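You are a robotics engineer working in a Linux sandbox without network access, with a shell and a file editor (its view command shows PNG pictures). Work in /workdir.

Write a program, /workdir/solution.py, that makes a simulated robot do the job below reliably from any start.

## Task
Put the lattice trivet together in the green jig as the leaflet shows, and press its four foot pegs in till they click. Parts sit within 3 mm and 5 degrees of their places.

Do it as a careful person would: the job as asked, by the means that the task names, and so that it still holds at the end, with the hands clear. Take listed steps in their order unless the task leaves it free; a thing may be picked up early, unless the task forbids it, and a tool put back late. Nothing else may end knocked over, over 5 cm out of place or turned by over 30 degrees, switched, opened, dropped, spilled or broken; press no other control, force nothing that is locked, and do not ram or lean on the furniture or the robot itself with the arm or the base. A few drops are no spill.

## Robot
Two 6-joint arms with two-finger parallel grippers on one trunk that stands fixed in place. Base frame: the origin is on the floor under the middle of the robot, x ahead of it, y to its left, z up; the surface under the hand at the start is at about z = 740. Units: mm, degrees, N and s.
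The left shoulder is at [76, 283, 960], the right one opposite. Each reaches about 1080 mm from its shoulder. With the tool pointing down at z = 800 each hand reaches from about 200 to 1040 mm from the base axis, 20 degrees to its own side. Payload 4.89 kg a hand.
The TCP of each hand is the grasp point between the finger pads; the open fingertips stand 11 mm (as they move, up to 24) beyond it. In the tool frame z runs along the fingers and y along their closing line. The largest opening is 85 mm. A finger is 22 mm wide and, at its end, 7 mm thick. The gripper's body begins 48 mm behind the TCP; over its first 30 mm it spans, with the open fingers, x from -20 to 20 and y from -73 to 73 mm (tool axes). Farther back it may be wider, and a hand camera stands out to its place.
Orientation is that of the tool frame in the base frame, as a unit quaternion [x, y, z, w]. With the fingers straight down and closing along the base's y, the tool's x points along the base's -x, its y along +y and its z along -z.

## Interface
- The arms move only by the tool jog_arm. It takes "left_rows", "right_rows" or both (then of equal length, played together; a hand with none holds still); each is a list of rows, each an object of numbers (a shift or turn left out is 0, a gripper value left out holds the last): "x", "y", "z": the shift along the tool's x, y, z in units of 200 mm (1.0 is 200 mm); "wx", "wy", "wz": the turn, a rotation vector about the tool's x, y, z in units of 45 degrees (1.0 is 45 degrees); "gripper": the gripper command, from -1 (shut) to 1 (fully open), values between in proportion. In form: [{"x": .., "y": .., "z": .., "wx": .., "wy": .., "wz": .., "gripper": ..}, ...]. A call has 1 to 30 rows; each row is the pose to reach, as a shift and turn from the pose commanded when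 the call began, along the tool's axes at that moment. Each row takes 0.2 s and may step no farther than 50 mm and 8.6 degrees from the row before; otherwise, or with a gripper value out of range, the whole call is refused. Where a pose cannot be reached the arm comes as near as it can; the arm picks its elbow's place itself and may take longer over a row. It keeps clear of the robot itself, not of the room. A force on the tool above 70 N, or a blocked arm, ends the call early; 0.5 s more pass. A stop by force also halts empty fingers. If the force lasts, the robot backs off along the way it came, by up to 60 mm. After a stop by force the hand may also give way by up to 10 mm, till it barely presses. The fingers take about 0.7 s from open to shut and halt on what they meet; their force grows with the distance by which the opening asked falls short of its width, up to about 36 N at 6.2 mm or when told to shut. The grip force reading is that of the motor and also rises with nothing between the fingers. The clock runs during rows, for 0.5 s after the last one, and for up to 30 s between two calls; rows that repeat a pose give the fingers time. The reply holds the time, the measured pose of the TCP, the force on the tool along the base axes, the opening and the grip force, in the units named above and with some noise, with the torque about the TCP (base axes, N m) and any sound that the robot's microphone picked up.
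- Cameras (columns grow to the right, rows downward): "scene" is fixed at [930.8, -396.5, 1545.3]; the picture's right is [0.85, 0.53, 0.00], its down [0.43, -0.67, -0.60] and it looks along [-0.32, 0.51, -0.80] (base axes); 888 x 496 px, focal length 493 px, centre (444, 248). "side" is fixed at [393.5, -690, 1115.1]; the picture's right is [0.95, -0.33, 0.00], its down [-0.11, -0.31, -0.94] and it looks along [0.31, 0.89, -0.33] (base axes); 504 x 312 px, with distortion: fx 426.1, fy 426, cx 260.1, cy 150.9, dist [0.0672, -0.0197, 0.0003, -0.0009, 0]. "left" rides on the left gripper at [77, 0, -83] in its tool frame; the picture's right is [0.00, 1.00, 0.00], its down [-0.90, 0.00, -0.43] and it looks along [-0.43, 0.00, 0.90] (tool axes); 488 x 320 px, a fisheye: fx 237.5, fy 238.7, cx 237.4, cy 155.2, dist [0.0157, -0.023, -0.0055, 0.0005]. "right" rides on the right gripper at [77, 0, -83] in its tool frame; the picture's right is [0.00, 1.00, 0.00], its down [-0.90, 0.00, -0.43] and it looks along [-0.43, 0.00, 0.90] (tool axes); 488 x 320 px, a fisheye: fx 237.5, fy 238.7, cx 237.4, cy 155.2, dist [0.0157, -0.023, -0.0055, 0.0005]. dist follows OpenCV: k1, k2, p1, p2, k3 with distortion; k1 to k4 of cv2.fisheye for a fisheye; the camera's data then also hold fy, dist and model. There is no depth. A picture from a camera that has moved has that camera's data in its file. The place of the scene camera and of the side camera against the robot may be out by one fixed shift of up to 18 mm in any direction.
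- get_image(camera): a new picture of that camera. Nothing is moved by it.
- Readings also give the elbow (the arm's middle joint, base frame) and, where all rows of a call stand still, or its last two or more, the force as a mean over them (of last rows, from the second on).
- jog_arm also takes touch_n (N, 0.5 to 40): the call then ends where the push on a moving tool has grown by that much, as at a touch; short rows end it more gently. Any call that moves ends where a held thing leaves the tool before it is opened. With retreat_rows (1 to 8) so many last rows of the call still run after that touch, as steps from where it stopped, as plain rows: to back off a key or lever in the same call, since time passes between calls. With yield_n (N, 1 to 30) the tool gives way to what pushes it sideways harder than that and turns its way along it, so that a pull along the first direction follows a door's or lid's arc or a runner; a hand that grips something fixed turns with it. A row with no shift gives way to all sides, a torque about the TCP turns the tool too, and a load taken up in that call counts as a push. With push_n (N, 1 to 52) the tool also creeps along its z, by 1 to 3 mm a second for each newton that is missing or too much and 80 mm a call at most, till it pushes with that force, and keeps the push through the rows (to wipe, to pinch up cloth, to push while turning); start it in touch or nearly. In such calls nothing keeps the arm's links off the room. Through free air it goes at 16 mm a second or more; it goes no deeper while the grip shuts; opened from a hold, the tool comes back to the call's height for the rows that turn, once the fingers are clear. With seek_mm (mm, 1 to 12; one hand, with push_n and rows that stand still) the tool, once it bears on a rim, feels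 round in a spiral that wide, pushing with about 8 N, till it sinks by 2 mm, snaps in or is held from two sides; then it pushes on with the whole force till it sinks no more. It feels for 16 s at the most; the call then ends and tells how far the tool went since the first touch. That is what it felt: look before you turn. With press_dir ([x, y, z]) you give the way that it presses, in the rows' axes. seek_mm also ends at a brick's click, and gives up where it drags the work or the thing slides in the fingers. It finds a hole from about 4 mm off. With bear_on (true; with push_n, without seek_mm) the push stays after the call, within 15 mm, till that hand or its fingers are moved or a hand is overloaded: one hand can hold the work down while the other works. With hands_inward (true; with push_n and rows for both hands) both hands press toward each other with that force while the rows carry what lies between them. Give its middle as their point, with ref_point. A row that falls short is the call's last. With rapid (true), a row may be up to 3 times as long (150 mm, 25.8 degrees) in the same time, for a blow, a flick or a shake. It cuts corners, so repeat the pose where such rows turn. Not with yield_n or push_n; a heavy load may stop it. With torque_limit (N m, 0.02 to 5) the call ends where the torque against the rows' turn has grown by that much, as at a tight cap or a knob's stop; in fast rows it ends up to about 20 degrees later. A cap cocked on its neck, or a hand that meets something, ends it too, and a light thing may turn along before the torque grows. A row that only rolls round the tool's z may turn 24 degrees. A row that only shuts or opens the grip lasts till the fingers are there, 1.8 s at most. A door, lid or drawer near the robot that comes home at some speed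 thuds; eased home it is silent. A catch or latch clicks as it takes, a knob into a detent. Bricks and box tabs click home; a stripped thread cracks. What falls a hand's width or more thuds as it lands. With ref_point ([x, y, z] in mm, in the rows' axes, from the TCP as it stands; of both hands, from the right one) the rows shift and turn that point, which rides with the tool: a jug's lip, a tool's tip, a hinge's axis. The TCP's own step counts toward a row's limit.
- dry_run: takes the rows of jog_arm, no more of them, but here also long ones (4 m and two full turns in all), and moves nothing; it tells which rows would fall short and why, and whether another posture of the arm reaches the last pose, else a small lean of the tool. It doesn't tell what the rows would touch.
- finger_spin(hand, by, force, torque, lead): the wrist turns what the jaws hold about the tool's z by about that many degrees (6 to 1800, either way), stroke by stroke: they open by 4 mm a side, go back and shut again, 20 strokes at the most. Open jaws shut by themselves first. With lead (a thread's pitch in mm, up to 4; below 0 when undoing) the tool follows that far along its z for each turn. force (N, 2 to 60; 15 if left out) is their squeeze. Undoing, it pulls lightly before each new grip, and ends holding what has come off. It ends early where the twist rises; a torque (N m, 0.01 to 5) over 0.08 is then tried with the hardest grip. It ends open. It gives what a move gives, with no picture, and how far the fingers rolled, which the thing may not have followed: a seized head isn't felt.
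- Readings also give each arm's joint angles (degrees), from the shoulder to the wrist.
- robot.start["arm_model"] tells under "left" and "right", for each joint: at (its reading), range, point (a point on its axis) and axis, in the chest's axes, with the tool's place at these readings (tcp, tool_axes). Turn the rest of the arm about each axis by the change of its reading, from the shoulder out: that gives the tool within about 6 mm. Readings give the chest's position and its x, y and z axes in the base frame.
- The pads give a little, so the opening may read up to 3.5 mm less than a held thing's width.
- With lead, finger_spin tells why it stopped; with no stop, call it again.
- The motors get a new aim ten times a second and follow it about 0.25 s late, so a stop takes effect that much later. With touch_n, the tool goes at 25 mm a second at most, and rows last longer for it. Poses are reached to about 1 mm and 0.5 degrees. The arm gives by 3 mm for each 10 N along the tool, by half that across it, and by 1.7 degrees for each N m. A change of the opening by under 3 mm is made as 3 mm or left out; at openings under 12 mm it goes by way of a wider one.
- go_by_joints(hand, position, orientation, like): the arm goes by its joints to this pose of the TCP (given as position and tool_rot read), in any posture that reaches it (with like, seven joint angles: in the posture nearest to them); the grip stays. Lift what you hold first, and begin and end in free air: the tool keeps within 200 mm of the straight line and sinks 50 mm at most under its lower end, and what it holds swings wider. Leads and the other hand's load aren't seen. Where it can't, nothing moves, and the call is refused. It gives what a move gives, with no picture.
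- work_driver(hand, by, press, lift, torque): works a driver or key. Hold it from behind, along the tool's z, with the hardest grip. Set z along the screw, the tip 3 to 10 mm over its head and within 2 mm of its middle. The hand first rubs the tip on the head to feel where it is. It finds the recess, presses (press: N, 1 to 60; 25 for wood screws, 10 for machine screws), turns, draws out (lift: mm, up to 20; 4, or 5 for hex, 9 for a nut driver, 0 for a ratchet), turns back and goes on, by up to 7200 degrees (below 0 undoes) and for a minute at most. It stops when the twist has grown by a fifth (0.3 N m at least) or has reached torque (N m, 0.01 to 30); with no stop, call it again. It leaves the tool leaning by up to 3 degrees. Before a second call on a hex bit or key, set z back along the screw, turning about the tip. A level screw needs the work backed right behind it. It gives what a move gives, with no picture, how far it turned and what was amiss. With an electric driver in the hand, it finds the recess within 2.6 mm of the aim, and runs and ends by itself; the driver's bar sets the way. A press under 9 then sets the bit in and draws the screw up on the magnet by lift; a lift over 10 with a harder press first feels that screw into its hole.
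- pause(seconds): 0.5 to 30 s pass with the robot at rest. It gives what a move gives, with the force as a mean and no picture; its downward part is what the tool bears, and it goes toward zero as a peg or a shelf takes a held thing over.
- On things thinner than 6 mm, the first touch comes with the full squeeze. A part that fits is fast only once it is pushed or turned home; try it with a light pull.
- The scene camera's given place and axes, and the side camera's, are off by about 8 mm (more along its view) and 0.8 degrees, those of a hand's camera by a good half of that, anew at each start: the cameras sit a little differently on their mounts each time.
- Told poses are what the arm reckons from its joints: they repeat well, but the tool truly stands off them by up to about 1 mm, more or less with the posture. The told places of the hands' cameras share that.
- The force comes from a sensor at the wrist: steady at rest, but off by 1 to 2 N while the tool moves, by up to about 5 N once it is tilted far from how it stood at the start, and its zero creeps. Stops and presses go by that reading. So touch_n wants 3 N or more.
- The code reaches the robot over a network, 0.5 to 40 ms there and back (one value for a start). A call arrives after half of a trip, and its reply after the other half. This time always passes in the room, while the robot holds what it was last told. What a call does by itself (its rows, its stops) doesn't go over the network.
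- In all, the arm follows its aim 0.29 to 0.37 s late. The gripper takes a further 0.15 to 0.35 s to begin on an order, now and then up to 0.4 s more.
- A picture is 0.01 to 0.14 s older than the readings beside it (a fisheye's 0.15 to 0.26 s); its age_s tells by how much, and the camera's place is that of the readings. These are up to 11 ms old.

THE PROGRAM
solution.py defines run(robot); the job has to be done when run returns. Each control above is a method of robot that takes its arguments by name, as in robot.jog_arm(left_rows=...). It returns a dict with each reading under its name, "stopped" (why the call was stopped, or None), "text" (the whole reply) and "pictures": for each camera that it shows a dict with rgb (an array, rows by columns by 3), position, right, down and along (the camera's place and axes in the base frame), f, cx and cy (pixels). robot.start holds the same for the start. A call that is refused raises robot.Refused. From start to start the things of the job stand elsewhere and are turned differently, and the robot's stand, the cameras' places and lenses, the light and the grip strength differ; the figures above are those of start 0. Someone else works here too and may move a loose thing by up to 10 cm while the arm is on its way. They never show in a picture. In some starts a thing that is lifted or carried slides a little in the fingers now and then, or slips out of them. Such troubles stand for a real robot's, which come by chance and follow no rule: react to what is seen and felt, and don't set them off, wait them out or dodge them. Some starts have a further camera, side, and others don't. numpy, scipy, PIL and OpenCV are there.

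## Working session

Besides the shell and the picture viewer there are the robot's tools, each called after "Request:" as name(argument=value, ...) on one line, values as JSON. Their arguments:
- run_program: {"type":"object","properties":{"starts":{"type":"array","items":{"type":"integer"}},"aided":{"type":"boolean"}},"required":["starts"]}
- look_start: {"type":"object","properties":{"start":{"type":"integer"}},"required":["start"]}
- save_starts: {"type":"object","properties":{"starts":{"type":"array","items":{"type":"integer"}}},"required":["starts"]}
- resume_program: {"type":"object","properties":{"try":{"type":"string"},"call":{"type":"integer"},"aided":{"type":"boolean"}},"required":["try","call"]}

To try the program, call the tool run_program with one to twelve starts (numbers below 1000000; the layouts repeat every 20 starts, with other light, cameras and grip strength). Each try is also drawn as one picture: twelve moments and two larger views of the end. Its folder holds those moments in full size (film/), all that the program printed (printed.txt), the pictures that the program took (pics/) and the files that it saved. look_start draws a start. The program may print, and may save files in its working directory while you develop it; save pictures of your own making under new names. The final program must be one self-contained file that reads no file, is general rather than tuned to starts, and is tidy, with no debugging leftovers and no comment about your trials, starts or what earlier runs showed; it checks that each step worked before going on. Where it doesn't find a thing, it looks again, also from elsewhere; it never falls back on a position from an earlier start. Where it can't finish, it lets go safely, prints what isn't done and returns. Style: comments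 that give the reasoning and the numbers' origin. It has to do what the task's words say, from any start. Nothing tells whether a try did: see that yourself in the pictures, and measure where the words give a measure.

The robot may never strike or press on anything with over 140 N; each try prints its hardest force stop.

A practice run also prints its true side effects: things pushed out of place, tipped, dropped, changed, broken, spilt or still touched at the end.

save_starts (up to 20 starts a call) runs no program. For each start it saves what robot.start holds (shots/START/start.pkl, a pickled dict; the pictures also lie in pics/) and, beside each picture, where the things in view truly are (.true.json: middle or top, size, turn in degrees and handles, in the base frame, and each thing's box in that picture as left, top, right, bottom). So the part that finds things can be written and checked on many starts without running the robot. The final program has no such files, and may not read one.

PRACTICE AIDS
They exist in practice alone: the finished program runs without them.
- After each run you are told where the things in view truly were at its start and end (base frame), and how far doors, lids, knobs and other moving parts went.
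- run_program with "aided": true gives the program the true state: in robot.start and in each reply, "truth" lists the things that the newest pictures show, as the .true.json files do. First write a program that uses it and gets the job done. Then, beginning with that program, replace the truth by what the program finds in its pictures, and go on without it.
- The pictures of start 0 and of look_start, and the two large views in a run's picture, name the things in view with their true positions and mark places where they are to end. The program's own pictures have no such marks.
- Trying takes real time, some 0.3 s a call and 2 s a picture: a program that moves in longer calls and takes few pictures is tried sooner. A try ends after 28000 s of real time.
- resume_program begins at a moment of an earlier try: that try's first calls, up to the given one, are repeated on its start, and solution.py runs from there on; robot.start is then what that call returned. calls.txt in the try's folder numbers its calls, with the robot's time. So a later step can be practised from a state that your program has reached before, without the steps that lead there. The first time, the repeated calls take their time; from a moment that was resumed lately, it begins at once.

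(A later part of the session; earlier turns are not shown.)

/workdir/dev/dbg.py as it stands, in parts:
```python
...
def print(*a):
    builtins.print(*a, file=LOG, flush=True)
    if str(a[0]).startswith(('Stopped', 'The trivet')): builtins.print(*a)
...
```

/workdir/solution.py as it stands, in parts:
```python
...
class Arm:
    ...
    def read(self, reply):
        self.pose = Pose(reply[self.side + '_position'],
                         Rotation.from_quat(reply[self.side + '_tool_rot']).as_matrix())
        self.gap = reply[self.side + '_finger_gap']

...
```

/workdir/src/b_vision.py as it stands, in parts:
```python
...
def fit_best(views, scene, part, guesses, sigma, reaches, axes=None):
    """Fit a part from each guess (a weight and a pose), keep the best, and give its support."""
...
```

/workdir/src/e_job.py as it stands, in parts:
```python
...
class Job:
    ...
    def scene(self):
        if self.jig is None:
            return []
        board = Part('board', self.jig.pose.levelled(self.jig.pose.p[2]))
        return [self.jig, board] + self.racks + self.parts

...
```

```bash
cd /workdir; sed -n 900,1400p solution.py
```

```text
    return np.degrees(np.arctan2(pose.R[2, 1], pose.R[2, 2]))


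def head_down(part):
    return part.stuff == 'peg' and part.pose.R[2, 2] < -0.3


def slat_grasps(slat):
    """Flat on two faces. One that stands on an edge may also be pinched from above by two edges."""
    roll = roll_of(slat.pose)
    ways = [(0, face, (2, 0, -2, -4)) for face in range(-180, 181, 90) if abs(roll - face) < 55]
    askew = abs(wrap(roll, 90))
    if askew > 15:
        # The jaws don't square it then, and they ride up unless they pass its deeper edge.
        edge = np.hypot(WIDTH, HEIGHT) / 2 * np.sin(np.radians(48 - askew))
        ways.append((10, roll, (edge + 6, edge + 4)))
    # Steps of 4 mm find the cells of the lattice, which are 6 mm wider than a finger.
    steps = np.arange(-21, 22) * PITCH / 12
    for cost, face, depths in ways:
        for spin, lean, along in itertools.product((0, 180), (0, 10, -10, 20), steps):
            on_notch = face % 180 != 0 and abs(wrap(along, PITCH)) > 12     # little to bear on
            yield (cost + abs(face) / 9 + abs(lean) / 5 + abs(along) / 4 + 15 * on_notch,
                   Pose((along, 0, 0), turn(x=-face) @ attitude(spin, lean)), depths)


def peg_grasps(peg):
    if tilt_of(peg.pose) < 15:
        for spin, lean in itertools.product(range(0, 360, 30), (0, 10, 20)):
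            yield lean / 5, Pose(R=attitude(spin - peg.pose.yaw(), lean)), (5, 3.5, 2, 0)
        return
    # A fallen peg is taken by the pads' corner, with the hand leaning part way toward its axis.
    # Hand and peg then share the right angle between them, and neither meets the surface.
    up, axis = peg.pose.R[2], peg.pose.R[:, 2]
    for spin, lean, corner in itertools.product((0, 180), range(-180, 180, 10), (0, -6, 6)):
        R = attitude(np.degrees(np.arctan2(up[1], up[0])) + spin, lean)
        camera_low = (peg.pose.R @ R)[2, 0] < 0
        cost = abs(lean) / 10 + 3 * camera_low + abs(corner) / 6
        yield cost, Pose(R[:, 0] * corner, R), (5, 2, -1, -3)
    if abs(axis[2]) < 0.3:                  # lying along a wall, it has only its two ends free
        for spin, aside in itertools.product((90, -90), (0, -3, 3, -6, 6)):
            R = peg.pose.R.T @ attitude(np.degrees(np.arctan2(axis[1], axis[0])) + spin)
            yield 20 + abs(aside), Pose(R[:, 0] * aside - (0, 0, STEM_LENGTH / 2), R), (4, 2)
    if head_down(peg):                      # in a cell of the lattice, only its stem is free
        for spin, lean in itertools.product(range(0, 360, 30), (0, 20, -20, 35, -35)):
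            R = peg.pose.R.T @ attitude(spin, lean)
            near_tip = 0, 0, 4 - HEAD_HEIGHT / 2 - STEM_LENGTH
            if abs(R[2, 1]) < 0.3:          # the jaws close square to it, within 17 degrees
                yield 20 + 20 * abs(R[2, 1]), Pose(near_tip, R), (5, 4, 3, 2, 1, 0)


def grasps(part, yaw):
    """Tool poses in the part's frame that would hold it, each with its air, the best first.

    A depth is how far the fingertips reach past the grasped point. Deep, central and square is
    best, with little turning from `yaw`; leans are for what lies far away or askew. Where there
    is no room for more, 4 mm of air on each side will do.
    """
    ranked = []
    for cost, frame, depths in (peg_grasps if part.stuff == 'peg' else slat_grasps)(part):
        R = part.pose.R @ frame.R
        if R[2, 2] < -np.cos(np.radians(58)):       # any flatter and the hand's body touches
            heading = angles_of(R)[0]
            cost += abs(heading) / 90 + abs(heading - yaw) / 400
            ranked += [(cost - depth + 30 * (air < AIR), frame.backed(tip_of(0) - depth), air)
                       for depth in depths for air in (AIR, 8)]
    return [option[1:] for option in sorted(ranked, key=lambda option: option[0])]


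def width_of(part, held):
    """How wide the part is between the jaws."""
    return round(np.ptp(part.outline() @ held.R[1]))


def in_jaws(part, held):
    """How a part that lay at `held` in the tool's frame sits once the jaws have squared it."""
    across, axis = np.eye(3)[1], held.R[:, 2]
    if part.stuff == 'peg' and abs(axis[1]) < 0.7:
        face = (across - axis * axis[1]) / np.sqrt(1 - axis[1] ** 2)
    else:
        face = max(np.r_[held.R.T, -held.R.T], key=lambda normal: normal[1])
        if face[1] < np.cos(np.radians(14)):        # held by two edges, it stays as it is
            face = across
    R = turn(*np.degrees(np.cross(face, across))) @ held.R
    spread = part.outline() @ R[1]
    return Pose((held.p[0], -(spread.max() + spread.min()) / 2, held.p[2]), R)


def resting(part, held, jig, side):
    """Orientations in which to let a part go, the best first, each with the one that it falls into.

    Let go within 28 degrees of lying on a face, a slat falls onto that face: its section
    tips only at about 40. A peg is laid with its head toward the arm's own side; on its
    head, it falls over from 35 degrees on.
    """
    if part.stuff == 'peg':
        turns = [attitude(yaw, lean) @ held.R
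                 for yaw in range(-120, 121, 30) for lean in range(-55, 56, 5)]
        turns.sort(key=lambda R: 4 * abs(R[2, 2]) - side * R[1, 2])
        return [(R, R) for R in turns if R[2, 2] > -np.cos(np.radians(40))]
    roll, ways = roll_of(Pose(R=DOWN @ held.R)), []
    for face, short, heading in grid((0, 90, -90, 180), (0, 14, 28), (90, -90, 0, 180)):
        off, along = wrap(roll - face), jig.R @ turn(z=heading)
        if abs(off) < 58:
            ways.append((along @ turn(x=face + np.clip(off, -short, short)), along @ turn(x=face)))
    return ways


class Planner:
    """Works out how to move one part through the model as it stands."""

    def __init__(self, jig, scene, part):
        self.jig, self.part = jig.pose, part
        others = [other for other in scene if other is not part]
        self.floor, self.wide_floor = Floor(jig, others), Floor(jig, others, margin=4)

    def free(self, arm, tool, lift):
        return self.floor.allows(tool) and arm.reaches(tool) and arm.reaches(tool.raised(lift))

    def hand_clearance(self, tool, *gaps):
        return min(self.floor.clearance(tool(hand_points(gap))) for gap in gaps)

    def clear_grasps(self, yaw):
        """The grasps, with their openings, that leave the fingers some room on all sides."""
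        # So little of a stem may stand out of a cell that the fingertips have to brush its rim.
        room = 0 if head_down(self.part) else 1.5
        for grasp, air in grasps(self.part, yaw):
            tool, width = self.part.pose @ grasp, width_of(self.part, grasp.inv())
            gaps = width, width + air, width + 1.3 * air
            if all(self.hand_clearance(tool @ Pose((x, 0, 0)), *gaps) > room for x in both(1)):
                yield grasp, width + air

    def grasp(self, arms, place):
        """An arm, grasp and opening that bring the part to its place, or else nearer to that."""
        uses = functools.partial(self.way_in, place=place), self.handover, self.rest
        clear = self.clear_grasps(angles_of(arms[0].aim.R)[0])
        for use, options in zip(uses, itertools.tee(clear, len(uses))):
            for grasp, opening in options:
                held = in_jaws(self.part, grasp.inv())
                for arm in arms:
                    if use(arm, held) and self.free(arm, self.part.pose @ grasp, 60):
                        return arm, grasp, opening
        return None

    def way_in(self, arm, held, place):
        """The tool pose that puts the part, so held, into its place. None if there is none.

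        A slat fits either way round, a peg in any. Once the place guides the part, the hand
        may land: the fingertips press it on from there. But a grasp is planned with 1 mm
        to spare, and for a slat so that the hand doesn't land at all.
        """
        peg, now = self.part.stuff == 'peg', angles_of((self.part.pose @ held.inv()).R)[0]
        if not peg and abs(held.R[1, 1]) < 0.99:    # its sides don't lie on the pads
            return None
        allowed = GUIDED[self.part.stuff]
        if not arm.load:
            allowed = allowed - 1 if peg else -1
        options = []
        for spin in range(0, 360, 30 if peg else 180):
            tool = self.jig @ place.turned(z=spin) @ held.inv()
            if tool.R[2, 2] < -0.5:
                short, yaw = -self.hand_clearance(tool, WIDTH, RELEASED), angles_of(tool.R)[0]
                if short < allowed:
                    options.append((max(short, 0) + (abs(yaw) + 2 * abs(yaw - now)) / 90, tool))
        options.sort(key=lambda option: option[0])
        return next((tool for _, tool in options if self.free(arm, tool, 50)), None)

    def handover(self, arm, held):
        """The two tool poses that pass a slat, held by the wrong faces, to the other hand. Or None.

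        One hand can't roll far enough over a flat board. So each comes from its own side, rolled
        by 45 degrees, over the jig, and the second gets the slat a quarter turn nearer to upright.
        """
        if self.part.stuff == 'peg' or np.abs(held.R[1]).max() < 0.97:
            return None
        for heading, roll in itertools.product((0, 180), (45, -45, 135, -135)):
            slat = Pose(self.jig.p, turn(z=heading) @ turn(x=roll))
            give = slat @ held.inv()
            # The second hand takes the land that is farther from the first one's knuckles.
            land = slat.p - (np.copysign(PITCH, give.backed(60).p[0] - slat.p[0]), 0, 0)
            take = Pose(land, attitude(roll=45 * arm.sign)).backed(tip_of(0) - 5)
            square = abs(give.R[:, 2] @ take.R[:, 2]) < 0.1 and give.R[2, 2] < 0
            if square and slat.R[:, 2] @ (give.R[:, 2] - take.R[:, 2]) > 0.5:
                hand = hand_points(HEIGHT + AIR)
                points = np.r_[give(hand), take(hand), slat(self.part.outline())]
                lift = CLEARANCE - self.wide_floor.clearance(points)
                give, take = give.raised(lift), take.raised(lift)
                if self.free(arm, give, 50) and self.free(arm.partner, take, 50):
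                    return give, take
        return None

    def rest(self, arm, held):
        """A tool pose that lays the part on a free spot of the board. None if there is none."""
        part, floor, side, peg = self.part, self.wide_floor, arm.sign, self.part.stuff == 'peg'
        places = self.jig(grid(range(*BOARD_X, 8), range(*BOARD_Y, 8), [-JIG_HEIGHT]))
        places = places[np.abs(floor(places) - floor.board) < 1]
        # Near the arm's own side there is the most freedom to take a peg again.
        handy = self.jig((0, side * 200, 0)) if peg else part.pose.p
        places = places[np.argsort(np.linalg.norm(places - handy, axis=1))]
        hand = np.vstack([hand_points(gap) for gap in (WIDTH, width_of(part, held) + AIR)])
        under_hand = -3 if peg else 1       # a peg may fall the last 3 mm
        # Leave bare board all round it, for the fingers, and more where it may roll.
        margins = grid((-AIR, 0, AIR), (-AIR, 0, AIR), [0]) * (2 if peg else 1)
        for R, flat in resting(part, held, self.jig, side):
            tool = Pose((0, 0, -(part.outline() @ R[2]).min()), R) @ held.inv()
            if tool(hand)[:, 2].min() < under_hand:
                continue
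            room = ((part.outline()[::3] @ flat.T)[:, None] + margins).reshape(-1, 3)
            spots = places[np.abs(floor(places[:, None] + room) - floor.board).max(1) < 1]
            spots = spots[floor.clearance(spots[:, None] + tool(hand)) > under_hand]
            for spot in spots[::max(len(spots) // 8, 1)]:
                if self.free(arm, Pose(spot + tool.p, tool.R), 50):
                    return Pose(spot + tool.p, tool.R)
        return None

    def way_out(self):
        """The shift, along a free way, that leaves the most room round a part that is hemmed in."""
        ends = [(0, 0, 4), (0, 0, -20)] if self.part.stuff == 'peg' else [(-88, 0, 0), (88, 0, 0)]
        core = self.part.pose(np.linspace(*ends, 23)) - (0, 0, 3)
        ways = np.array([self.jig.R @ turn(z=angle)[:, 0] for angle in range(0, 360, 15)])
        ring = (core[:, None] + 25 * ways).reshape(-1, 3)
        lowest = min(self.floor(core[11]), self.floor.board) - 1        # not off the board
        options = []
        for way, far in itertools.product(ways, range(30, 91, 15)):
            swept = core + np.linspace(6, far, 20)[:, None, None] * way
            if self.floor(swept[-1, 11]) >= lowest and self.wide_floor.clearance(swept).min() > 0:
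                room = np.mean(self.floor(ring + far * way) < ring[:, 2])
                options.append((room - far / 2000, far * way))
        return max(options, key=lambda option: option[0])[1] if options else None

    def route(self, arm, goal):
        """Tool poses that carry the load low over the model, so that a slip is a short fall.

        Of several curves, the one is taken that passes over the least. None if there is none.
        """
        points = np.vstack([arm.held(self.part.outline()), hand_points(WIDTH)])
        start, shares = arm.aim, np.linspace(0, 1, 61)
        turns = [pose.R for pose in between(start, goal, np.minimum(shares / 0.7, 1))]
        body = points @ np.transpose(turns, (0, 2, 1))
        straight = start.p[:2] + np.outer(shares, (goal.p - start.p)[:2])
        routes = []
        for bend in grid(*[range(-160, 161, 80)] * 2):
            line = np.zeros((len(shares), 3))
            line[:, :2] = straight + np.outer(2 * shares * (1 - shares), bend)
            line[:, 2] = CLEARANCE - self.wide_floor.clearance(body + line[:, None])
            fall = line[:, 2] + body[:, :, 2].min(1) - self.floor.board
            steps = np.linalg.norm(np.diff(line[:, :2], axis=0), axis=1)
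            routes.append((steps @ fall[1:].clip(CLEARANCE) ** 2, line))
        for _, line in sorted(routes, key=lambda route: route[0]):
            # Rise early and sink late, by 1 mm for each mm of the way.
            apart = np.linalg.norm(line[:, None, :2] - line[:, :2], axis=2)
            line[:, 2] = (line[:, 2] - (apart - 8).clip(0)).max(1)
            path = [Pose(p, R) for p, R in zip(line, turns)]
            if all(self.floor.allows(pose) and arm.reaches(pose) for pose in path[::10]):
                return path
        return None


# ------------------------------------------------------------------- the job

class GiveUp(Exception):
    """The job can't be finished."""


CATCH = 6           # a peg stops up to so far above its seat, on its catch or on the lower slat
DRILLED = 0.06      # hole contrast: a plain slat shows none, a drilled one 0.12 and more
SEATED = 2.2        # touch is true to 1.2 mm, and the lowest rim is 4 mm above a seat
SPARE_TRIES = 24    # two for each step


class Job:
    def __init__(self, robot):
        self.robot = robot
        self.arms = left, right = Arm(robot, 'left'), Arm(robot, 'right')
        left.partner, right.partner = right, left
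        self.arm = None                 # the one at work; the other is parked
        self.jig = None
        self.parts, self.racks = [], []
        self.in_work = None             # the part whose step is under way
        self.lost = []                  # parts taken out of the model, to be found anew
        self.only_pressed = False       # that step had left the part lying and only pressed it

    def run(self):
        self.find_jig()
        for arm in sorted(self.arms, key=lambda arm: arm is not self.arm):
            self.calibrate(arm)
            self.take_stock()
        inspected = False
        for _ in range(len(STEPS) + SPARE_TRIES):
            try:
                if self.in_work:
                    self.start_over()
                for stuff in ENTRY:
                    while self.missing(stuff):
                        self.search(stuff)
                if self.to_do():
                    self.install(*self.to_do()[0])
                elif inspected:
                    return
                else:
                    inspected = True
                    self.inspect()
            except Trouble as trouble:
                print(f'{trouble}; trying again')
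        raise GiveUp('too many tries failed')

    # ---- the model

    def scene(self):
        if self.jig is None:
            return []
        board = Part('board', self.jig.pose.levelled(self.jig.pose.p[2]))
        return [self.jig, board] + self.racks + self.parts

    def seated(self, stuff=None):
        return [part for part in self.parts if part.place and stuff in (None, part.stuff)]

    def loose(self, stuff):
        return [part for part in self.parts if not part.place and part.stuff == stuff]

    def missing(self, stuff):
        return 4 - sum(part.stuff == stuff for part in self.parts)

    def forget(self, part):
        self.parts.remove(part)
        self.lost.append(part)

    def to_do(self):
        filled = [part.place for part in self.seated()]
        return [step for step in STEPS if step[2] not in filled]

    def board(self):
        return self.arm.level - JIG_HEIGHT

    def planner(self, part):
        return Planner(self.jig, self.scene(), part)

    def move_jig(self, pose):
        self.jig.pose = pose
        for part in self.seated():
            part.pose = pose @ part.place

    def look(self):
        """A picture from the working hand, its colours balanced on the bare board."""
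        arm, view = self.arm, self.arm.look()
        if self.jig:
            side = np.arange(120, BOARD_Y[1], 10)
            board = grid(range(-100, 190, 10), np.r_[-side, side], [-JIG_HEIGHT])
            uv = view.project(self.jig.pose(board))[None]
            free = usable(view, draw(view, [])[2]).astype(np.float32)
            colours = sample(view.rgb, uv)[sample(free, uv, outside=0) > 0.9]
            if len(colours) > 150:
                arm.gain = COLOURS['board'][0] / np.maximum(np.median(colours, axis=0), 10)
        view.rgb = view.rgb * arm.gain.astype(np.float32)
        return view

    # ---- moving the empty hand

    def travel(self, goal, gap):
        """Go to a pose over the top of everything on the board."""
        arm = self.arm
        safe = (self.jig.pose.p[2] if self.jig else TABLE + 50) + 80
        over = [pose.raised(max(safe - pose.p[2], 0)) for pose in (arm.aim, goal)]
        if arm.aim.p[2] < safe - 1 and abs(gap - arm.gap) > 3:
            arm.go(over[0], settle=0)       # the fingers change only in free air
        arm.go(*over, goal, gap=gap, settle=2)

    def use(self, arm):
        if arm is not self.arm:
            arm.partner.park()
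            self.arm = arm

    def nearest_first(self, *points):
        """The arms, by their distance from these points. A change of arms counts as 60 mm."""
        def distance(arm):
            far = np.linalg.norm(np.array(points)[:, :2] - arm.pivots[0, :2], axis=1).max()
            return far + 60 * (arm is not self.arm)
        return sorted(self.arms, key=distance)

    def view_of(self, point, height, yaw=0, lean=0):
        """The working hand's view of a point, leaning more if it is far. None if out of reach."""
        floor = self.jig and Floor(self.jig, self.scene())
        for more in (0, 15, 30):
            R = attitude(yaw * (1 - more / 45), lean + more)
            eye, along = self.arm.camera.p, self.arm.camera.R[:, 2]
            goal = Pose(point - R @ (eye + along * (height - eye[2]) / along[2]), R)
            clear = not floor or floor.allows(goal) and floor.clearance(goal(hand_points(85))) > 20
            if clear and self.arm.reaches(goal):
                self.travel(goal, gap=85)
                return self.look()
        return None

    def views_of(self, point, height, sides=(-110, 0, 110)):
        """Views of a point from different sides, for its height to show."""
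        self.use(self.nearest_first(point)[0])
        views = [self.view_of(point, height, yaw, 10) for yaw in sides]
        return [view for view in views if view]

    def sweep(self, points, first):
        """Views from high over these points, those near `first` first."""
        for point in sorted(points, key=lambda point: np.linalg.norm(point - first)):
            self.use(self.nearest_first(point)[0])
            view = self.view_of(point, 210)
            if view:
                yield point, view

    # ---- finding the jig

    def find_jig(self):
        level = TABLE + BOARD_HEIGHT + JIG_HEIGHT
        middle = np.array([650, 0, level])                  # of the arms' reach
        first = [(middle, [View(picture) for picture in self.robot.start['pictures'].values()])]
        table = grid((450, 620, 790), (-450, -225, 0, 225, 450), [level])
        later = ((point, [view]) for point, view in self.sweep(table, middle))
        for point, views in itertools.chain(first, later):
            for _, pose in spots(views, [], 'jig', [level], point[:2], (450, 650))[:2]:
                self.use(self.nearest_first(pose.p)[0])
                view = self.view_of(pose.p, 150)
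                closer = view and spots([view], [], 'jig', [level], pose.p[:2], (220, 220))
                pose = closer and self.locate(view, closer[0][1])
                if pose:
                    self.jig = Part('jig', pose.levelled(pose.p[2]))
                    return
        raise GiveUp('the green jig was not found')

    @staticmethod
    def locate(view, guess):
        """The empty jig's pose by one view, or None. A raw camera may be 20 mm off the guess."""
        results = []
        for shift in sorted(grid((0, -12, 12), (0, -12, 12), [0]), key=np.linalg.norm):
            jig = Part('jig', Pose(guess.p + shift, guess.R))
            results.append((fit([view], [], jig, (20, 20, 20, 3, 3, 5), (12, 6, 4, 2)), jig.pose))
            if results[-1][0] > 0.8:
                break
        support, pose = max(results, key=lambda result: result[0])
        return pose if support > 0.5 else None

    def calibrate(self, arm):
        """Find how the camera sits on the hand, from five views of the empty jig.

        Its told pose is off by some 5 mm and 0.5 degrees. Turned and leaned views
        agree on the jig's place only with that error taken out.
        """
        self.use(arm)
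        jig, sights = self.jig, []
        for height, yaw, lean in ((110, 0, 0), (70, 80, 0), (70, -80, 0), (70, 0, 22), (80, 0, -15),
                                  (100, 50, 15), (100, -50, 15), (120, 110, 0), (120, -110, 0)):
            view = len(sights) < 5 and self.view_of(jig.pose.p, height, yaw, lean)
            seen = view and self.locate(view, jig.pose)
            if seen:
                sights.append((view.pose, view.pose.inv() @ seen))
        if len(sights) < 4:
            raise GiveUp(f'the {arm.side} camera does not show the jig clearly')
        corners = grid(both(70), both(70), [0])

        def misses(x):
            true = Pose(x[6:9], turn(z=x[9]))(corners)
            apart = [(told.nudged(x[:6]) @ seen)(corners) - true for told, seen in sights]
            return np.r_[np.ravel(apart), x[:3] / 30, x[3:6] / 5]       # the error is small

        guess = np.r_[np.zeros(6), jig.pose.p, jig.pose.yaw()]
        x = least_squares(misses, guess, loss='soft_l1', f_scale=0.3).x
        arm.camera, arm.level = arm.camera.nudged(x[:6]), x[8]
        jig.pose = Pose(x[6:9], turn(z=x[9]))

    def check_jig(self, views):
        """Fit the jig with what is seated in it. It has some play, and the board is loose."""
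        level = self.jig.pose.levelled(self.arm.level)

        def fits(guess, sigma, reaches):
            self.move_jig(guess)
            support = fit(views, self.scene(), self.jig, sigma, reaches, riders=self.seated())
            return support > 0.45

        if fits(level, (3, 3, 1, 0.3, 0.3, 1), (4, 2)):
            return
        found = spots(views, [], 'jig', [level.p[2]], level.p[:2], (250, 250))[:1]
        if not any(fits(guess, (20, 20, 1, 0.3, 0.3, 5), (16, 8, 4, 2))
                   for guess in [level] + [pose for _, pose in found]):
            self.move_jig(level)
            raise Trouble('the jig does not show where it was')
        moved = self.jig.pose.levelled(level.p[2]) @ level.inv()
        if np.linalg.norm(self.jig.pose.p - level.p) > 4:       # beyond its play: the board moved
            for part in self.racks + self.parts:
                if not part.place:
                    part.pose = moved @ part.pose

    def check_seated(self, views):
        """What doesn't show in its seat counts as loose, and its step is done anew."""
        for part in self.seated():
            shown, drawn = agreement(views, self.scene(), part)
            if drawn > 100 and shown < -0.1 * drawn:
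                part.place = None
                raise Trouble(f'a {part.name} does not show in its place')

    def check_loose(self, views):
        """A falling part may have pushed other slats: follow those, and forget any that is gone."""
        for slat in self.loose('walnut') + self.loose('maple'):
            before, (shown, drawn) = slat.pose, agreement(views, self.scene(), slat)
            if drawn < 1000:                # under a third of it is in view
                continue
            support = fit(views, self.scene(), slat, (6, 6, 0, 0, 0, 4), (10, 4, 2), axes=np.eye(3))
```

```bash
cd /workdir; sed -n 1400,1864p solution.py
```

```text
            support = fit(views, self.scene(), slat, (6, 6, 0, 0, 0, 4), (10, 4, 2), axes=np.eye(3))
            better = agreement(views, self.scene(), slat)[0] > max(shown, 0) + 0.08 * drawn
            # One view is true to 3 mm.
            moved = np.abs(slat.pose(slat.outline()) - before(slat.outline())).max() > 3
            if not (support > 0.5 and better and moved):
                slat.pose = before
                if shown < -0.1 * drawn:
                    self.forget(slat)

    def inspect(self):
        views = self.views_of(self.jig.pose.p, 130)
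        self.check_jig(views)
        self.check_seated(views)

    # ---- finding the parts

    def identify(self, views, stuff, top, jumbled):
        """Model the part whose top is seen about there. A jumbled one may lie any way."""
        part, floor = Part(stuff, top), Floor(self.jig, self.scene())
        if stuff == 'peg':
            guesses, sigma = [top.raised(-HEAD_HEIGHT / 2)], (5, 5, 5, 15, 15, 0)
            if jumbled:
                guesses += [top.raised(-3).turned(x=180)] + [
                    top.raised(-3).turned(z=heading).turned(x=tilt)
                    for tilt in (90, 50, 120) for heading in range(0, 360, 30)]
        else:
            rolls, sigma = range(-180, 180, 45 if jumbled else 90), (8, 6, 2, 1, 0.5, 4)
            guesses = [top.raised(-HEIGHT / 2).turned(x=roll) for roll in rolls]
            if jumbled:
                guesses += [floor.bear(part, pose) for pose in guesses]
                sigma = 8, 6, 6, 15, 5, 4

        def choose(poses, reaches):
            # A slat seldom turns right over, so that needs the better fit.
            weights = [1 - abs(roll_of(pose)) / 1500 * (stuff != 'peg') for pose in poses]
            return fit_best(views, self.scene(), part, list(zip(weights, poses)), sigma, reaches)

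        support = choose(guesses, (10, 5, 2) if jumbled else (6, 3, 2))
        if jumbled and stuff != 'peg':      # its long edges may fit, but a notch or a face off
            others = grid((0, -PITCH / 2, PITCH / 2), [0], [0], (0, 90, 180, -90), [0], [0])
            support = choose([part.pose.nudged(other) for other in others], (6, 3, 2))
        shown, drawn = agreement(views, self.scene(), part)
        # Some pose of a thing as small as a peg fits many a dark spot, so that has to show more.
        if support < 0.25 or shown < (0.15 if stuff == 'peg' and jumbled else 0.05) * drawn:
            return
        lost = [other for other in self.lost if other.stuff == stuff]
        if lost:                            # it is most likely the nearest of those
            same = min(lost, key=lambda other: np.linalg.norm(other.pose.p - part.pose.p))
            self.lost.remove(same)
            part.holes_seen = np.clip(same.holes_seen, -4, 4)
            part.found_twice = np.linalg.norm(same.pose.p - part.pose.p) < 3
        self.parts.append(part)
        self.square_up(part, floor)
        self.judge_holes(views, part, 0.3 if jumbled else 1)

    def judge_holes(self, views, part, weight):
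        """Add what the views show of a slat's holes. The likeliest two of a wood are drilled."""
        if part.stuff == 'peg':
            return
        contrast = hole_contrast(views, self.scene(), part)
        if contrast is not None and tilt_of(part.pose) < 45:
            part.holes_seen += weight * np.clip(contrast / DRILLED - 1, -1, 1)
        slats = [slat for slat in self.parts if slat.stuff == part.stuff]
        for rank, slat in enumerate(sorted(slats, key=lambda slat: -slat.holes_seen)):
            slat.drilled = rank < 2

    def square_up(self, part, floor):
        """What stands nearly upright in the rack, or lies nearly flat, does so exactly."""
        pose, ground = part.pose, floor(part.pose.p) + self.board() - floor.board
        height, tilt = pose.p[2] - ground, tilt_of(pose)
        if ground > self.board() + 1:
            return
        if part.stuff != 'peg':
            propped = abs(pose.R[2, 0]) > 0.02 and floor(pose(part.outline())).max() > floor(pose.p)
            if tilt < 15 and not propped and abs(height - HEIGHT / 2) < 6:
                part.pose = pose.levelled(ground + HEIGHT / 2)
        elif tilt < 20 and abs(height - RACKED) < 4:
            part.pose = pose.levelled(ground + RACKED)
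            rack = Pose((*pose.p[:2], ground + RACK_HEIGHT), self.jig.pose.R)
            self.racks.append(Part('rack', rack))
        elif abs(tilt - 90) < 12 and abs(height - HEAD) < 3:
            heading = np.degrees(np.arctan2(pose.R[1, 2], pose.R[0, 2]))
            part.pose = Pose((*pose.p[:2], ground + HEAD), turn(z=heading) @ turn(y=90))

    def take_stock(self):
        """Find the parts on the working arm's half of the board."""
        side = self.arm.sign
        points = self.jig.pose([(-10, side * 245, 0), (120, side * 260, 0), (160, side * 80, 0)])
        views = list(filter(None, [self.view_of(point, 150) for point in points]))
        middle = self.jig.pose((np.mean(BOARD_X), side * BOARD_Y[1] / 2, 0))[:2]
        for stuff in ENTRY:
            level = self.board() + (RACKED + HEAD_HEIGHT / 2 if stuff == 'peg' else HEIGHT)
            for score, top in spots(views, self.scene(), stuff, [level], middle, (260, 260)):
                x, y, _ = self.jig.pose.inv()(top.p)
                on_this_half = BOARD_X[0] < x < BOARD_X[1] and side * y > 0
                if score > 0.4 and on_this_half and self.missing(stuff):
                    self.identify(views, stuff, top, jumbled=False)

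    def search(self, stuff):
        """Find a part that the model lacks: where it was lost first, then all over the board."""
        near = next((part for part in self.lost if part.stuff == stuff), self.jig).pose.p
        levels = self.board() + np.arange(-7, 56, 6.2)
        lacking, floor = self.missing(stuff), Floor(self.jig, self.scene())
        # A part may be moved by 100 mm, and a peg may roll. But behind the board stands the
        # leaflet, with pictures of the parts, and beyond its ends lie other wooden things.
        lo, hi = np.transpose([BOARD_X, BOARD_Y]) + [(-300, -150), (100, 150)]

        def candidates(views, point, half):
            area = point[:2], (half, half)
            found = views and spots(views, self.scene(), stuff, levels, *area, floor)
            # A peg's spot scores 1/3 where it is merely hidden.
            return [top for score, top in found[:3] if score > (0.36 if stuff == 'peg' else 0.25)
                    and np.all(np.abs(2 * self.jig.pose.inv()(top.p)[:2] - lo - hi) < hi - lo)]

        board = self.jig.pose(grid((-250, -70, 130), (-330, -110, 110, 330), [0]))
        later = (top.p for point, view in self.sweep(board, near)
                 for top in candidates([view], point, 250))
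        for point in itertools.chain([np.r_[near[:2], self.arm.level]], later):
            views = self.views_of(point, 130)
            for top in candidates(views, point, 200):
                if stuff == 'peg' or np.linalg.norm(top.p[:2] - point[:2]) > 50:
                    # The area has to hold all of the part, with some of its surroundings.
                    height, half = (70, 40) if stuff == 'peg' else (130, LENGTH / 2 + 50)
                    closer = self.views_of(top.p, height)
                    for top in candidates(closer, top.p, half)[:1]:
                        self.identify(closer, stuff, top, jumbled=True)
                else:
                    self.identify(views, stuff, top, jumbled=True)
                if self.missing(stuff) < lacking:
                    return
        raise GiveUp(f'a {stuff} part was not found')

    # ---- handling a part

    def pick(self, part, place):
        """Look at the part from just short of the grasp, and take it."""
        for _ in range(3):
            arms = self.nearest_first(part.pose.p, self.jig.pose(place.p))
            plan = self.planner(part).grasp(arms, place)
            if plan is None:
                self.drag(part)
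                raise Trouble(f'the {part.name} lay where no hand could take it')
            arm, grasp, opening = plan
            self.use(arm)
            self.travel((part.pose @ grasp).backed(35), gap=opening)
            views, before = [self.look()], part.pose
            support = follow(views, self.scene(), part)
            shown, drawn = agreement(views, self.scene(), part)
            if shown <= (0.15 if support < 0.4 else -0.1) * drawn:
                part.pose = before
                if not part.found_twice:    # else this one view is at fault; the fingers will tell
                    raise Trouble(f'the {part.name} is not where it was')
            if np.linalg.norm(part.pose.p - before.p) < 6:
                break
        askew, drilled = tilt_of(part.pose) > 2, part.drilled
        self.judge_holes(views, part, 0.3 if askew else 2)
        if part.drilled != drilled:
            raise Trouble(f'seen from close by, that one is a {part.name}')
        arm.take(part, part.pose @ grasp)
        if askew:                           # the jaws may have turned it another way than reckoned
            arm.go(arm.aim.raised(25), step=8, settle=2)
            self.check_load(self.look(), in_doubt=True)

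    def carry(self, goal):
        """Lift the load straight up, then take it along a low route at 75 mm/s."""
        arm = self.arm
        path = self.planner(arm.load).route(arm, goal)
        if path is None:
            raise Trouble(f'there is no way to carry the {arm.load.name}')
        rows = path[:1]
        for pose, following in zip(path, path[1:]):
            step = (rows[-1].inv() @ following).vector()
            if np.linalg.norm(step[:3]) > 15 or np.linalg.norm(step[3:]) > 6:
                rows.append(pose)
        arm.go(*rows, path[-1], goal, step=15, settle=2)

    def check_load(self, view, in_doubt):
        """Measure how the part sits in the fingers.

        The grasp tells its depth and swing better than one picture does. So they are
        fitted only in doubt, and changed only where that explains the picture clearly better.
        """
        arm, part = self.arm, self.arm.load
        scene, peg = self.scene(), part.stuff == 'peg'
        grasped, reaches = arm.pose @ arm.held, (4, 2) if peg else (8, 4, 2)
        axes = arm.pose.R @ arm.plumb       # y across the jaws, z upright when the part was taken
        best = 0.25, grasped                # with less support than that, the picture says nothing

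        def consider(shifts, sigma, margin):
            nonlocal best
            guesses = [(1 - 0.004 * np.abs(v).sum(),
                        Pose(grasped.p + axes @ v[:3], turn(*axes @ v[3:]) @ grasped.R))
                       for v in shifts]
            support = fit_best([view], scene, part, guesses, sigma, reaches, axes=axes)
            if support > best[0] + margin:
                best = support, part.pose

        consider(np.zeros((1, 6)), (3, 1, 0, 0.3, 0, 0.5), 0)
        # A peg is dark in the hand's shadow, so little of its outline may show though all is well.
        if in_doubt or best[0] < 0.4 and not peg:
            consider(np.zeros((1, 6)), (3, 1, 2, 0.5, 5, 0.5), 0.06)
            if best[0] < 0.4:
                rolls = [0] if peg else (0, -25, 25)
                consider(grid((0, -6, 6), [0], (0, -5), rolls, (0, -8, 8, -20, 20), [0]),
                         (4, 1, 3, 10 * (not peg), 6, 1), 0.1)
        part.pose = best[1]
        if part.pose is grasped and not peg:
            raise Trouble(f'the {part.name} does not sit in the fingers as it should')
        arm.held = arm.pose.inv() @ part.pose

    def mates(self, part, place):
        """The seated slats that this part has to fit."""
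        if part.stuff == 'peg':
            return [mate for mate in self.seated('maple') if mate.place.p[1] == place.p[1]]
        return self.seated('walnut') if part.stuff == 'maple' else []

    def sight(self, place, in_doubt=False):
        """The tool pose that seats the held part, by a picture of both it and its place."""
        arm, part, view = self.arm, self.arm.load, self.look()
        self.check_jig([view])
        self.check_load(view, in_doubt)
        self.check_seated([view])
        # What is seated has 0.5 mm of play, so aim midway between where the mates really are.
        shifts = []
        for mate in self.mates(part, place):
            fit([view], self.scene(), mate, (0.5, 0.5, 0.1, 0.1, 0.1, 0.2), (3, 2))
            shifts.append((self.jig.pose.inv() @ mate.pose @ mate.place.inv())(place.p) - place.p)
        if shifts:
            place = Pose(place.p + (np.max(shifts, 0) + np.min(shifts, 0)) * (0.5, 0.5, 0), place.R)
        tool = self.planner(part).way_in(arm, arm.held, place)
        if tool is None:
            raise Trouble(f'the {part.name} has slid too far in the fingers')
        return tool

    def lower(self, tool):
        """Let the held part down toward a tool pose. Gives how far above that it touches."""
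        arm = self.arm
        over = tool.raised(ENTRY[arm.load.stuff] + 4)
        arm.go(arm.aim.raised(max(over.p[2] - arm.aim.p[2], 0)), over, step=3)
        arm.feel(tool.raised(-3), 6)
        return arm.pose.p[2] - tool.p[2]

    def find_hole(self, tool):
        """Set the held peg down here and all round till it sinks in, or else where it got lowest.

        Rubbing its flat tip over the rim would tip it in the fingers. Its bevel leads it
        in from about 1 mm off, so the spots are 2 mm apart.
        """
        ring = [Pose(tool.p + 2 * turn(z=angle)[:, 0], tool.R) for angle in range(0, 360, 60)]
        heights = {}
        for spot in [tool] + ring:
            heights[spot] = self.lower(spot)
            if heights[spot] < STEM_LENGTH - 4:     # past the bevel
                return
        self.lower(min(heights, key=heights.get))

    def seat(self, place):
        """Lower the held part into its place. If it stops on a rim, feel round and look again."""
        arm, part = self.arm, self.arm.load
        entry = ENTRY[part.stuff]
        home = CATCH * (part.stuff == 'peg') + 1.5
        tool = self.sight(place)
        # The same picture would err the same way, so later tries step 1 mm to each side.
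        for attempt, offset in enumerate(((0, 0), (0, 0), (1, 0), (-1, 0), (0, 1), (0, -1))):
            arm.go(tool.raised(entry + 6), step=5, settle=2)
            tool = self.sight(place, in_doubt=attempt > 0)
            tool = Pose(tool.p + (*offset, 0), tool.R)
            if part.stuff == 'peg':
                self.find_hole(tool)
            else:
                self.lower(tool)
            for force, wiggle in ((6, 0), (5, 2.5), (5, 2.5)):
                arm.bear(force, wiggle)
                left = arm.pose.p[2] - tool.p[2]
                if left < home:
                    return
            # It is in, too, if the hand has landed first. And a part may have slid 3 mm down the
            # fingers: if it stops that high once more, the press will tell.
            landing = -self.planner(part).hand_clearance(tool, arm.gap)
            if left < landing + 1.5 or attempt and left < home + 2.5:
                return
            if left > entry + 1:            # it bears on the rim, which tells how low it hangs
                arm.held = arm.pose.inv() @ (arm.pose @ arm.held).raised(entry - left)
                tool = tool.raised(left - entry)
            arm.go(arm.aim.raised(tool.p[2] + entry + 6 - arm.aim.p[2]), step=5, settle=0)
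        for mate in self.mates(part, place):    # the fault may be theirs: check them anew
            mate.place = None
        raise Trouble(f'the {part.name} does not go in')

    def hand_over(self):
        """Pass the held slat to the other hand, where that turns it nearer to upright."""
        giver, taker, part = self.arm, self.arm.partner, self.arm.load
        poses = self.planner(part).handover(giver, giver.held)
        if poses is None:
            return
        self.carry(poses[0])
        part.pose = giver.pose @ giver.held
        try:
            taker.go(poses[1].backed(60), gap=HEIGHT + AIR)
            taker.take(part, poses[1])
            giver.load, self.arm = None, taker
        finally:
            self.arm.partner.release(HEIGHT + AIR, back=60)
            self.arm.partner.park()

    def put_down(self):
        """Lay the held part on the board, to take it anew."""
        arm, part = self.arm, self.arm.load
        part.pose = arm.pose @ arm.held
        tool = self.planner(part).rest(arm, arm.held)
        if tool is None:
            tool = arm.aim                  # lower it where it is
        else:
            self.carry(tool.raised(CLEARANCE))
        arm.feel(tool.raised(-60), 4, step=2.5)
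        arm.release(width_of(part, arm.held) + AIR)

    def fingertips_at(self, point, heading):
        """The tool pose that sets the shut fingertips on a point, lengthwise along `heading`."""
        arm = self.arm
        # Of the two ways round, take the one nearer to both the present yaw and none.
        handy = angles_of(arm.aim.R)[0] / 2
        yaw = min((heading - 180, heading, heading + 180), key=lambda yaw: abs(yaw - handy))
        for lean in (0, 10, 20):
            R = attitude(yaw, lean)
            tips = hand_points(0) @ R.T
            tool = Pose(point - tips[tips[:, 2] < tips[:, 2].min() + 1].mean(0), R)
            if arm.reaches(tool):
                break
        return tool

    def drag(self, part):
        """Draw a part that is hemmed in toward free space, with the shut fingertips on its top."""
        shift = self.planner(part).way_out()
        if shift is None:
            return
        self.use(self.nearest_first(part.pose.p)[0])
        tool = self.fingertips_at(part.pose.p, np.degrees(np.arctan2(shift[1], shift[0])))
        self.travel(tool.raised(35), gap=0)
        self.arm.feel(tool, 4, step=4)
        self.arm.go(Pose(self.arm.aim.p + shift, tool.R), step=4,
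                    push_n=4, press_dir=(-tool.R[2]).tolist())
        part.pose = Pose(part.pose.p + shift, part.pose.R)

    def press(self, point, heading, force, wiggle=0):
        """Press on a point with the shut fingertips. Gives how far above it they stop."""
        arm, tool = self.arm, self.fingertips_at(point, heading)
        high = max(arm.aim.p[2], tool.p[2] + 20)
        over = [pose.raised(high - pose.p[2]) for pose in (arm.aim, tool)]
        arm.go(*over, tool.raised(ENTRY['peg']), gap=0, step=25)
        touched = arm.feel(tool.raised(-4), 6, step=4)
        if touched and arm.pose.p[2] - tool.p[2] < 13:      # what stands higher isn't started
            arm.bear(force, wiggle)
        left = arm.pose.p[2] - tool.p[2] + 0.7              # the shut fingertips give that much
        arm.go(tool.raised(20), step=10, settle=0)
        return left

    def press_slat(self, place):
        """Press a slat down on both sides of its middle. Gives how far it stands proud."""
        pose = self.jig.pose @ place
        points = pose([(x, 0, HEIGHT / 2) for x in both(PITCH)])
        for force, wiggle in ((8, 0), (8, 2.5), (20, 0)):
            proud = max((self.press(point, pose.yaw(), force, wiggle) for point in points), key=abs)
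            if not SEATED < proud < 12:
                break
        return proud

    def press_peg(self, peg, place):
        """Press a peg till it clicks, which takes 15 to 20 N. Gives how far it stands proud."""
        arm, top = self.arm, (self.jig.pose @ place)((0, 0, HEAD_HEIGHT / 2))
        for force, wiggle in ((28, 0), (20, 2), (40, 0)):
            proud = self.press(top, 0, force, wiggle)
            if arm.clicked or not -SEATED < proud < 13:
                break
        if arm.clicked or abs(proud) > SEATED:
            return proud
        # No click was heard, yet it feels home: a picture has to say so too.
        arm.go(arm.aim, gap=RELEASED + 20, settle=2)
        views = [self.look()]
        self.check_jig(views)
        pose = self.jig.pose @ place
        guesses = [(1, pose.raised(dz)) for dz in (0, 4, 8)]
        support = fit_best(views, self.scene(), peg, guesses, (0.5, 0.5, 2, 1, 1, 0), (4, 2))
        return max(proud, peg.pose.p[2] - pose.p[2])

    def is_started(self, part, place):
        """Whether a part lies so well on its place that a press may bring it home."""
        off = (self.jig.pose @ place).inv() @ part.pose
        if part.stuff == 'peg':
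            in_line = np.hypot(*off((0, 0, -STEM_LENGTH))[:2]) < STEM
            return in_line and tilt_of(off) < 15 and off.p[2] < 14
        in_line = np.hypot(*off.p[:2]) < 2.5 and abs(wrap(off.yaw(), 180)) < 1.5
        return in_line and tilt_of(off) < 8 and off.p[2] < 4

    def bring(self, part, place):
        """Take a loose part and put it into its place."""
        self.pick(part, place)
        tool = self.planner(part).way_in(self.arm, self.arm.held, place)
        if tool is None:
            raise Trouble(f'the {part.name} has to be laid down and taken anew')
        self.carry(tool.raised(ENTRY[part.stuff] + CLEARANCE))
        self.seat(place)
        self.arm.release()

    def install(self, stuff, drilled, place):
        """One step of the leaflet, with the nearest such part, or one that lies on others."""
        goal = self.jig.pose(place.p)
        parts = [part for part in self.loose(stuff) if part.drilled == drilled]
        part = min(parts, key=lambda part: np.linalg.norm(part.pose.p - goal) - 30 * part.pose.p[2])
        self.in_work = part
        for arm in self.arms:
            arm.clicked = False
        self.only_pressed = not self.only_pressed and self.is_started(part, place)
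        if self.only_pressed:
            self.use(self.nearest_first(goal)[0])
        else:
            self.bring(part, place)
        proud = self.press_peg(part, place) if stuff == 'peg' else self.press_slat(place)
        if abs(proud) > SEATED:
            raise Trouble(f'the {part.name} is {proud:.0f} mm off its seat')
        part.place, part.pose = place, self.jig.pose @ place
        part.holes_seen = np.inf if drilled else -np.inf
        self.in_work, self.only_pressed = None, False

    def start_over(self):
        """After a failed step: empty the hand, forget where the part lies, and look round."""
        self.free_hand()
        part, self.in_work = self.in_work, None
        self.forget(part)
        self.check_jig(self.views_of(self.jig.pose.p, 130, sides=[0]))
        self.check_loose(self.views_of(part.pose.p, 130, sides=[0]))

    def free_hand(self):
        for step in (self.hand_over, self.put_down):
            try:
                if self.arm.load:
                    step()
            except Trouble as trouble:
                print(trouble)
        arm = self.arm
        if arm.load or STEM < arm.gap < RELEASED - 3:
            arm.release()
        arm.go(arm.aim.backed(30), step=10, settle=0)

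    def withdraw(self):
        """Lay down whatever is held, and take both hands clear."""
        for step in [self.free_hand] * bool(self.arm) + [arm.park for arm in self.arms]:
            try:
                step()
            except Trouble as trouble:
                print(trouble)


def run(robot):
    job = Job(robot)
    try:
        job.run()
    except (GiveUp, Trouble) as reason:
        print(f'Stopped: {reason}')
    finally:
        job.withdraw()
    for stuff, drilled, place in job.to_do():
        print(f'Not done: the {name_of(stuff, drilled)} at {place.p[:2].tolist()} in the jig')
    if not job.to_do():
        print('The trivet is together and its four pegs are home.')
```

```bash
cd /workdir; python3 -m pyflakes solution.py 2>&1 | head; cat > /tmp/unused.py <<'E'
import ast,sys,re
src=open('/workdir/solution.py').read(); t=ast.parse(src)
for f in ast.walk(t):
    if isinstance(f,ast.FunctionDef):
        st={n.id for n in ast.walk(f) if isinstance(n,ast.Name) and isinstance(n.ctx,ast.Store)}
        ld={n.id for n in ast.walk(f) if isinstance(n,ast.Name) and isinstance(n.ctx,ast.Load)}
        args={a.arg for a in f.args.args}
        u=(st|args)-ld-{'_','self'}
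        if u: print('unused in',f.name,u)
names=[n.name for n in ast.walk(t) if isinstance(n,(ast.FunctionDef,ast.ClassDef))]
names+=[n.id for s in t.body if isinstance(s,ast.Assign) for x in s.targets for n in ast.walk(x) if isinstance(n,ast.Name)]
for n in set(names):
    if len(re.findall(r'\b'+n+r'\b',src))<2 and not n.startswith('__'): print('never used',n)
attrs={n.attr for n in ast.walk(t) if isinstance(n,ast.Attribute) and isinstance(n.ctx,ast.Store)}
lds={n.attr for n in ast.walk(t) if isinstance(n,ast.Attribute) and isinstance(n.ctx,ast.Load)}
print('attrs never read',attrs-lds)
E
python3 /tmp/unused.py; grep -n -B3 '^# -----' solution.py | head -60; grep -n 'DBG' src/*.py | cut -c1-170 | head -40; grep -n -E 'open\(|import os|pickle|json' solution.py
```

```text
python3.13: No module named pyflakes
unused in press_peg {'support'}
attrs never read set()
23-from scipy.spatial.transform import Rotation
24-
25-
26:# ------------------------------------------------------------------ geometry
--
106-    return np.array(list(itertools.product(*axes)), float)
107-
108-
109:# ------------------------------------------------------------------- the kit
--
235-    return f"{'drilled' if drilled else 'plain'} {stuff} slat"
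236-
237-
238:# ------------------------------------------------------------------ the hand
--
278-    return np.vstack([one_side, one_side * (1, -1, 1)])
279-
280-
281:# -------------------------------------------------------------------- seeing
--
678-        results.append((weight * support * gain, support, part.pose))
679-    _, support, part.pose = max(results, key=lambda result: result[0])
680-    return support
681:# -------------------------------------------------------------------- moving
--
889-        return wrist < max(tip, BOARD_Y[1]) + 30
890-
891-
892:# ------------------------------------------------------------------ planning
--
1154-        return None
1155-
1156-
1157:# ------------------------------------------------------------------- the job
src/c_arm.py:38:        self.reply = reply  #DBG
src/c_arm.py:78:            self.heard = reply.get('heard') or ''; self.heard and print('      heard', self.heard)  #DBG
src/c_arm.py:148:        print('    grip %.1f' % self.gap, self.held.p, 'force', self.reply[self.side + '_gripper_force'])  #DBG
src/c_arm.py:169:        view.truth = reply.get('truth'); view.picture = reply['pictures'][self.side]; view.gap = self.gap; view.keys = list(reply)  #DBG
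src/e_job.py:180:        print('      locate', len(results), '%.2f' % support)  #DBG
src/e_job.py:210:        print('calib', arm.side, x, len(sights), 'rms %.2f' % np.sqrt(np.mean(misses(x) ** 2)))  #DBG
src/e_job.py:219:            print('      jig', (level.inv() @ self.jig.pose).vector(), '%.2f' % support)  #DBG
src/e_job.py:239:            drawn > 100 and shown < 0.1 * drawn and print('      seated?', part.name, part.place.p[:2], '%.0f of %.0f' % (shown, drawn))  #DBG
src/e_job.py:254:            (better and moved or shown < 0) and print('      loose', slat.name, '%.2f %.0f of %.0f' % (support, shown, drawn), better, slat.pose.p - befo
src/e_job.py:293:        print('    identify', stuff, '%.2f' % support, '%.0f/%.0f' % (shown, drawn), self.say(part, views), 'roll %.0f' % roll_of(part.pose), stuff != 'p
src/e_job.py:362:            print('    spots', [('%.2f' % s, np.round(self.jig.pose.inv()(p.p))) for s, p in found[:4]])  #DBG
src/e_job.py:401:            print('    pick', '%.0f/%.0f' % (shown, drawn), arm.side, angles_of((part.pose @ grasp).R), grasp.p, opening, 'moved', (before.inv() @ part.p
src/e_job.py:428:        print('    route', [np.round(self.jig.pose.inv()(p(arm.held.p))) for p in path[::15]])  #DBG
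src/e_job.py:449:            print('      load', len(shifts), (part.pose.p - grasped.p) @ axes, turn_of(part.pose.R @ grasped.R.T) @ axes, '%.2f' % support, self.say(part
src/e_job.py:496:        print('      lower %.1f' % (arm.pose.p[2] - tool.p[2]), (arm.pose.p - tool.p)[:2])  #DBG
src/e_job.py:528:            t1 = arm.pose.p[2] - tool.p[2]  #DBG
src/e_job.py:532:                print('    touch', attempt, wiggle, '%.1f %.1f' % (t1, left), (arm.pose.p - tool.p)[:2], arm.heard)  #DBG
src/e_job.py:556:        print('    hand over', giver.side, angles_of(poses[0].R), np.round(poses[0].p), np.round(poses[1].p))  #DBG
src/e_job.py:574:        print('    put down', angles_of(tool.R), np.round(self.jig.pose.inv()(tool(arm.held.p))))  #DBG
src/e_job.py:595:        print('    drag', shift)  #DBG
src/e_job.py:616:        print('    press %.1f' % left, arm.gap, arm.reply[arm.side + '_contact_force'], arm.reply['stopped'])  #DBG
src/e_job.py:646:        print('    peg after', peg.pose.p - pose.p, '%.2f' % support, self.say(peg, views))  #DBG
src/e_job.py:674:        print('==', part.name, place.p[:2], 'time', self.arm.reply['time'])  #DBG
```

```bash
cd /workdir; tail -c 50 src/b_vision.py | od -c | tail -3; printf '\n\n' >> src/b_vision.py
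python3 - <<'E'
p='/workdir/src/e_job.py'; s=open(p).read()
old="        support = fit_best(views, self.scene(), peg, guesses, (0.5, 0.5, 2, 1, 1, 0), (4, 2))\n"
assert s.count(old)==1
s=s.replace(old,"        fit_best(views, self.scene(), peg, guesses, (0.5, 0.5, 2, 1, 1, 0), (4, 2))\n")
s=s.replace("peg.pose.p - pose.p, '%.2f' % support, ","peg.pose.p - pose.p, ")
open(p,'w').write(s)
E
dev/build.sh; diff /tmp/solution_B.py solution.py; python3 /tmp/unused.py; cp solution.py /tmp/solution_final.py; md5sum solution.py
```

```text
0000040               r   e   t   u   r   n       s   u   p   p   o   r
0000060   t  \n
0000062
1866 solution.py
680a681,682
> 
> 
1782c1784
<         support = fit_best(views, self.scene(), peg, guesses, (0.5, 0.5, 2, 1, 1, 0), (4, 2))
---
>         fit_best(views, self.scene(), peg, guesses, (0.5, 0.5, 2, 1, 1, 0), (4, 2))
attrs never read set()
b60a22e808dc4c04ff0c0aca1c1a6478  solution.py
```

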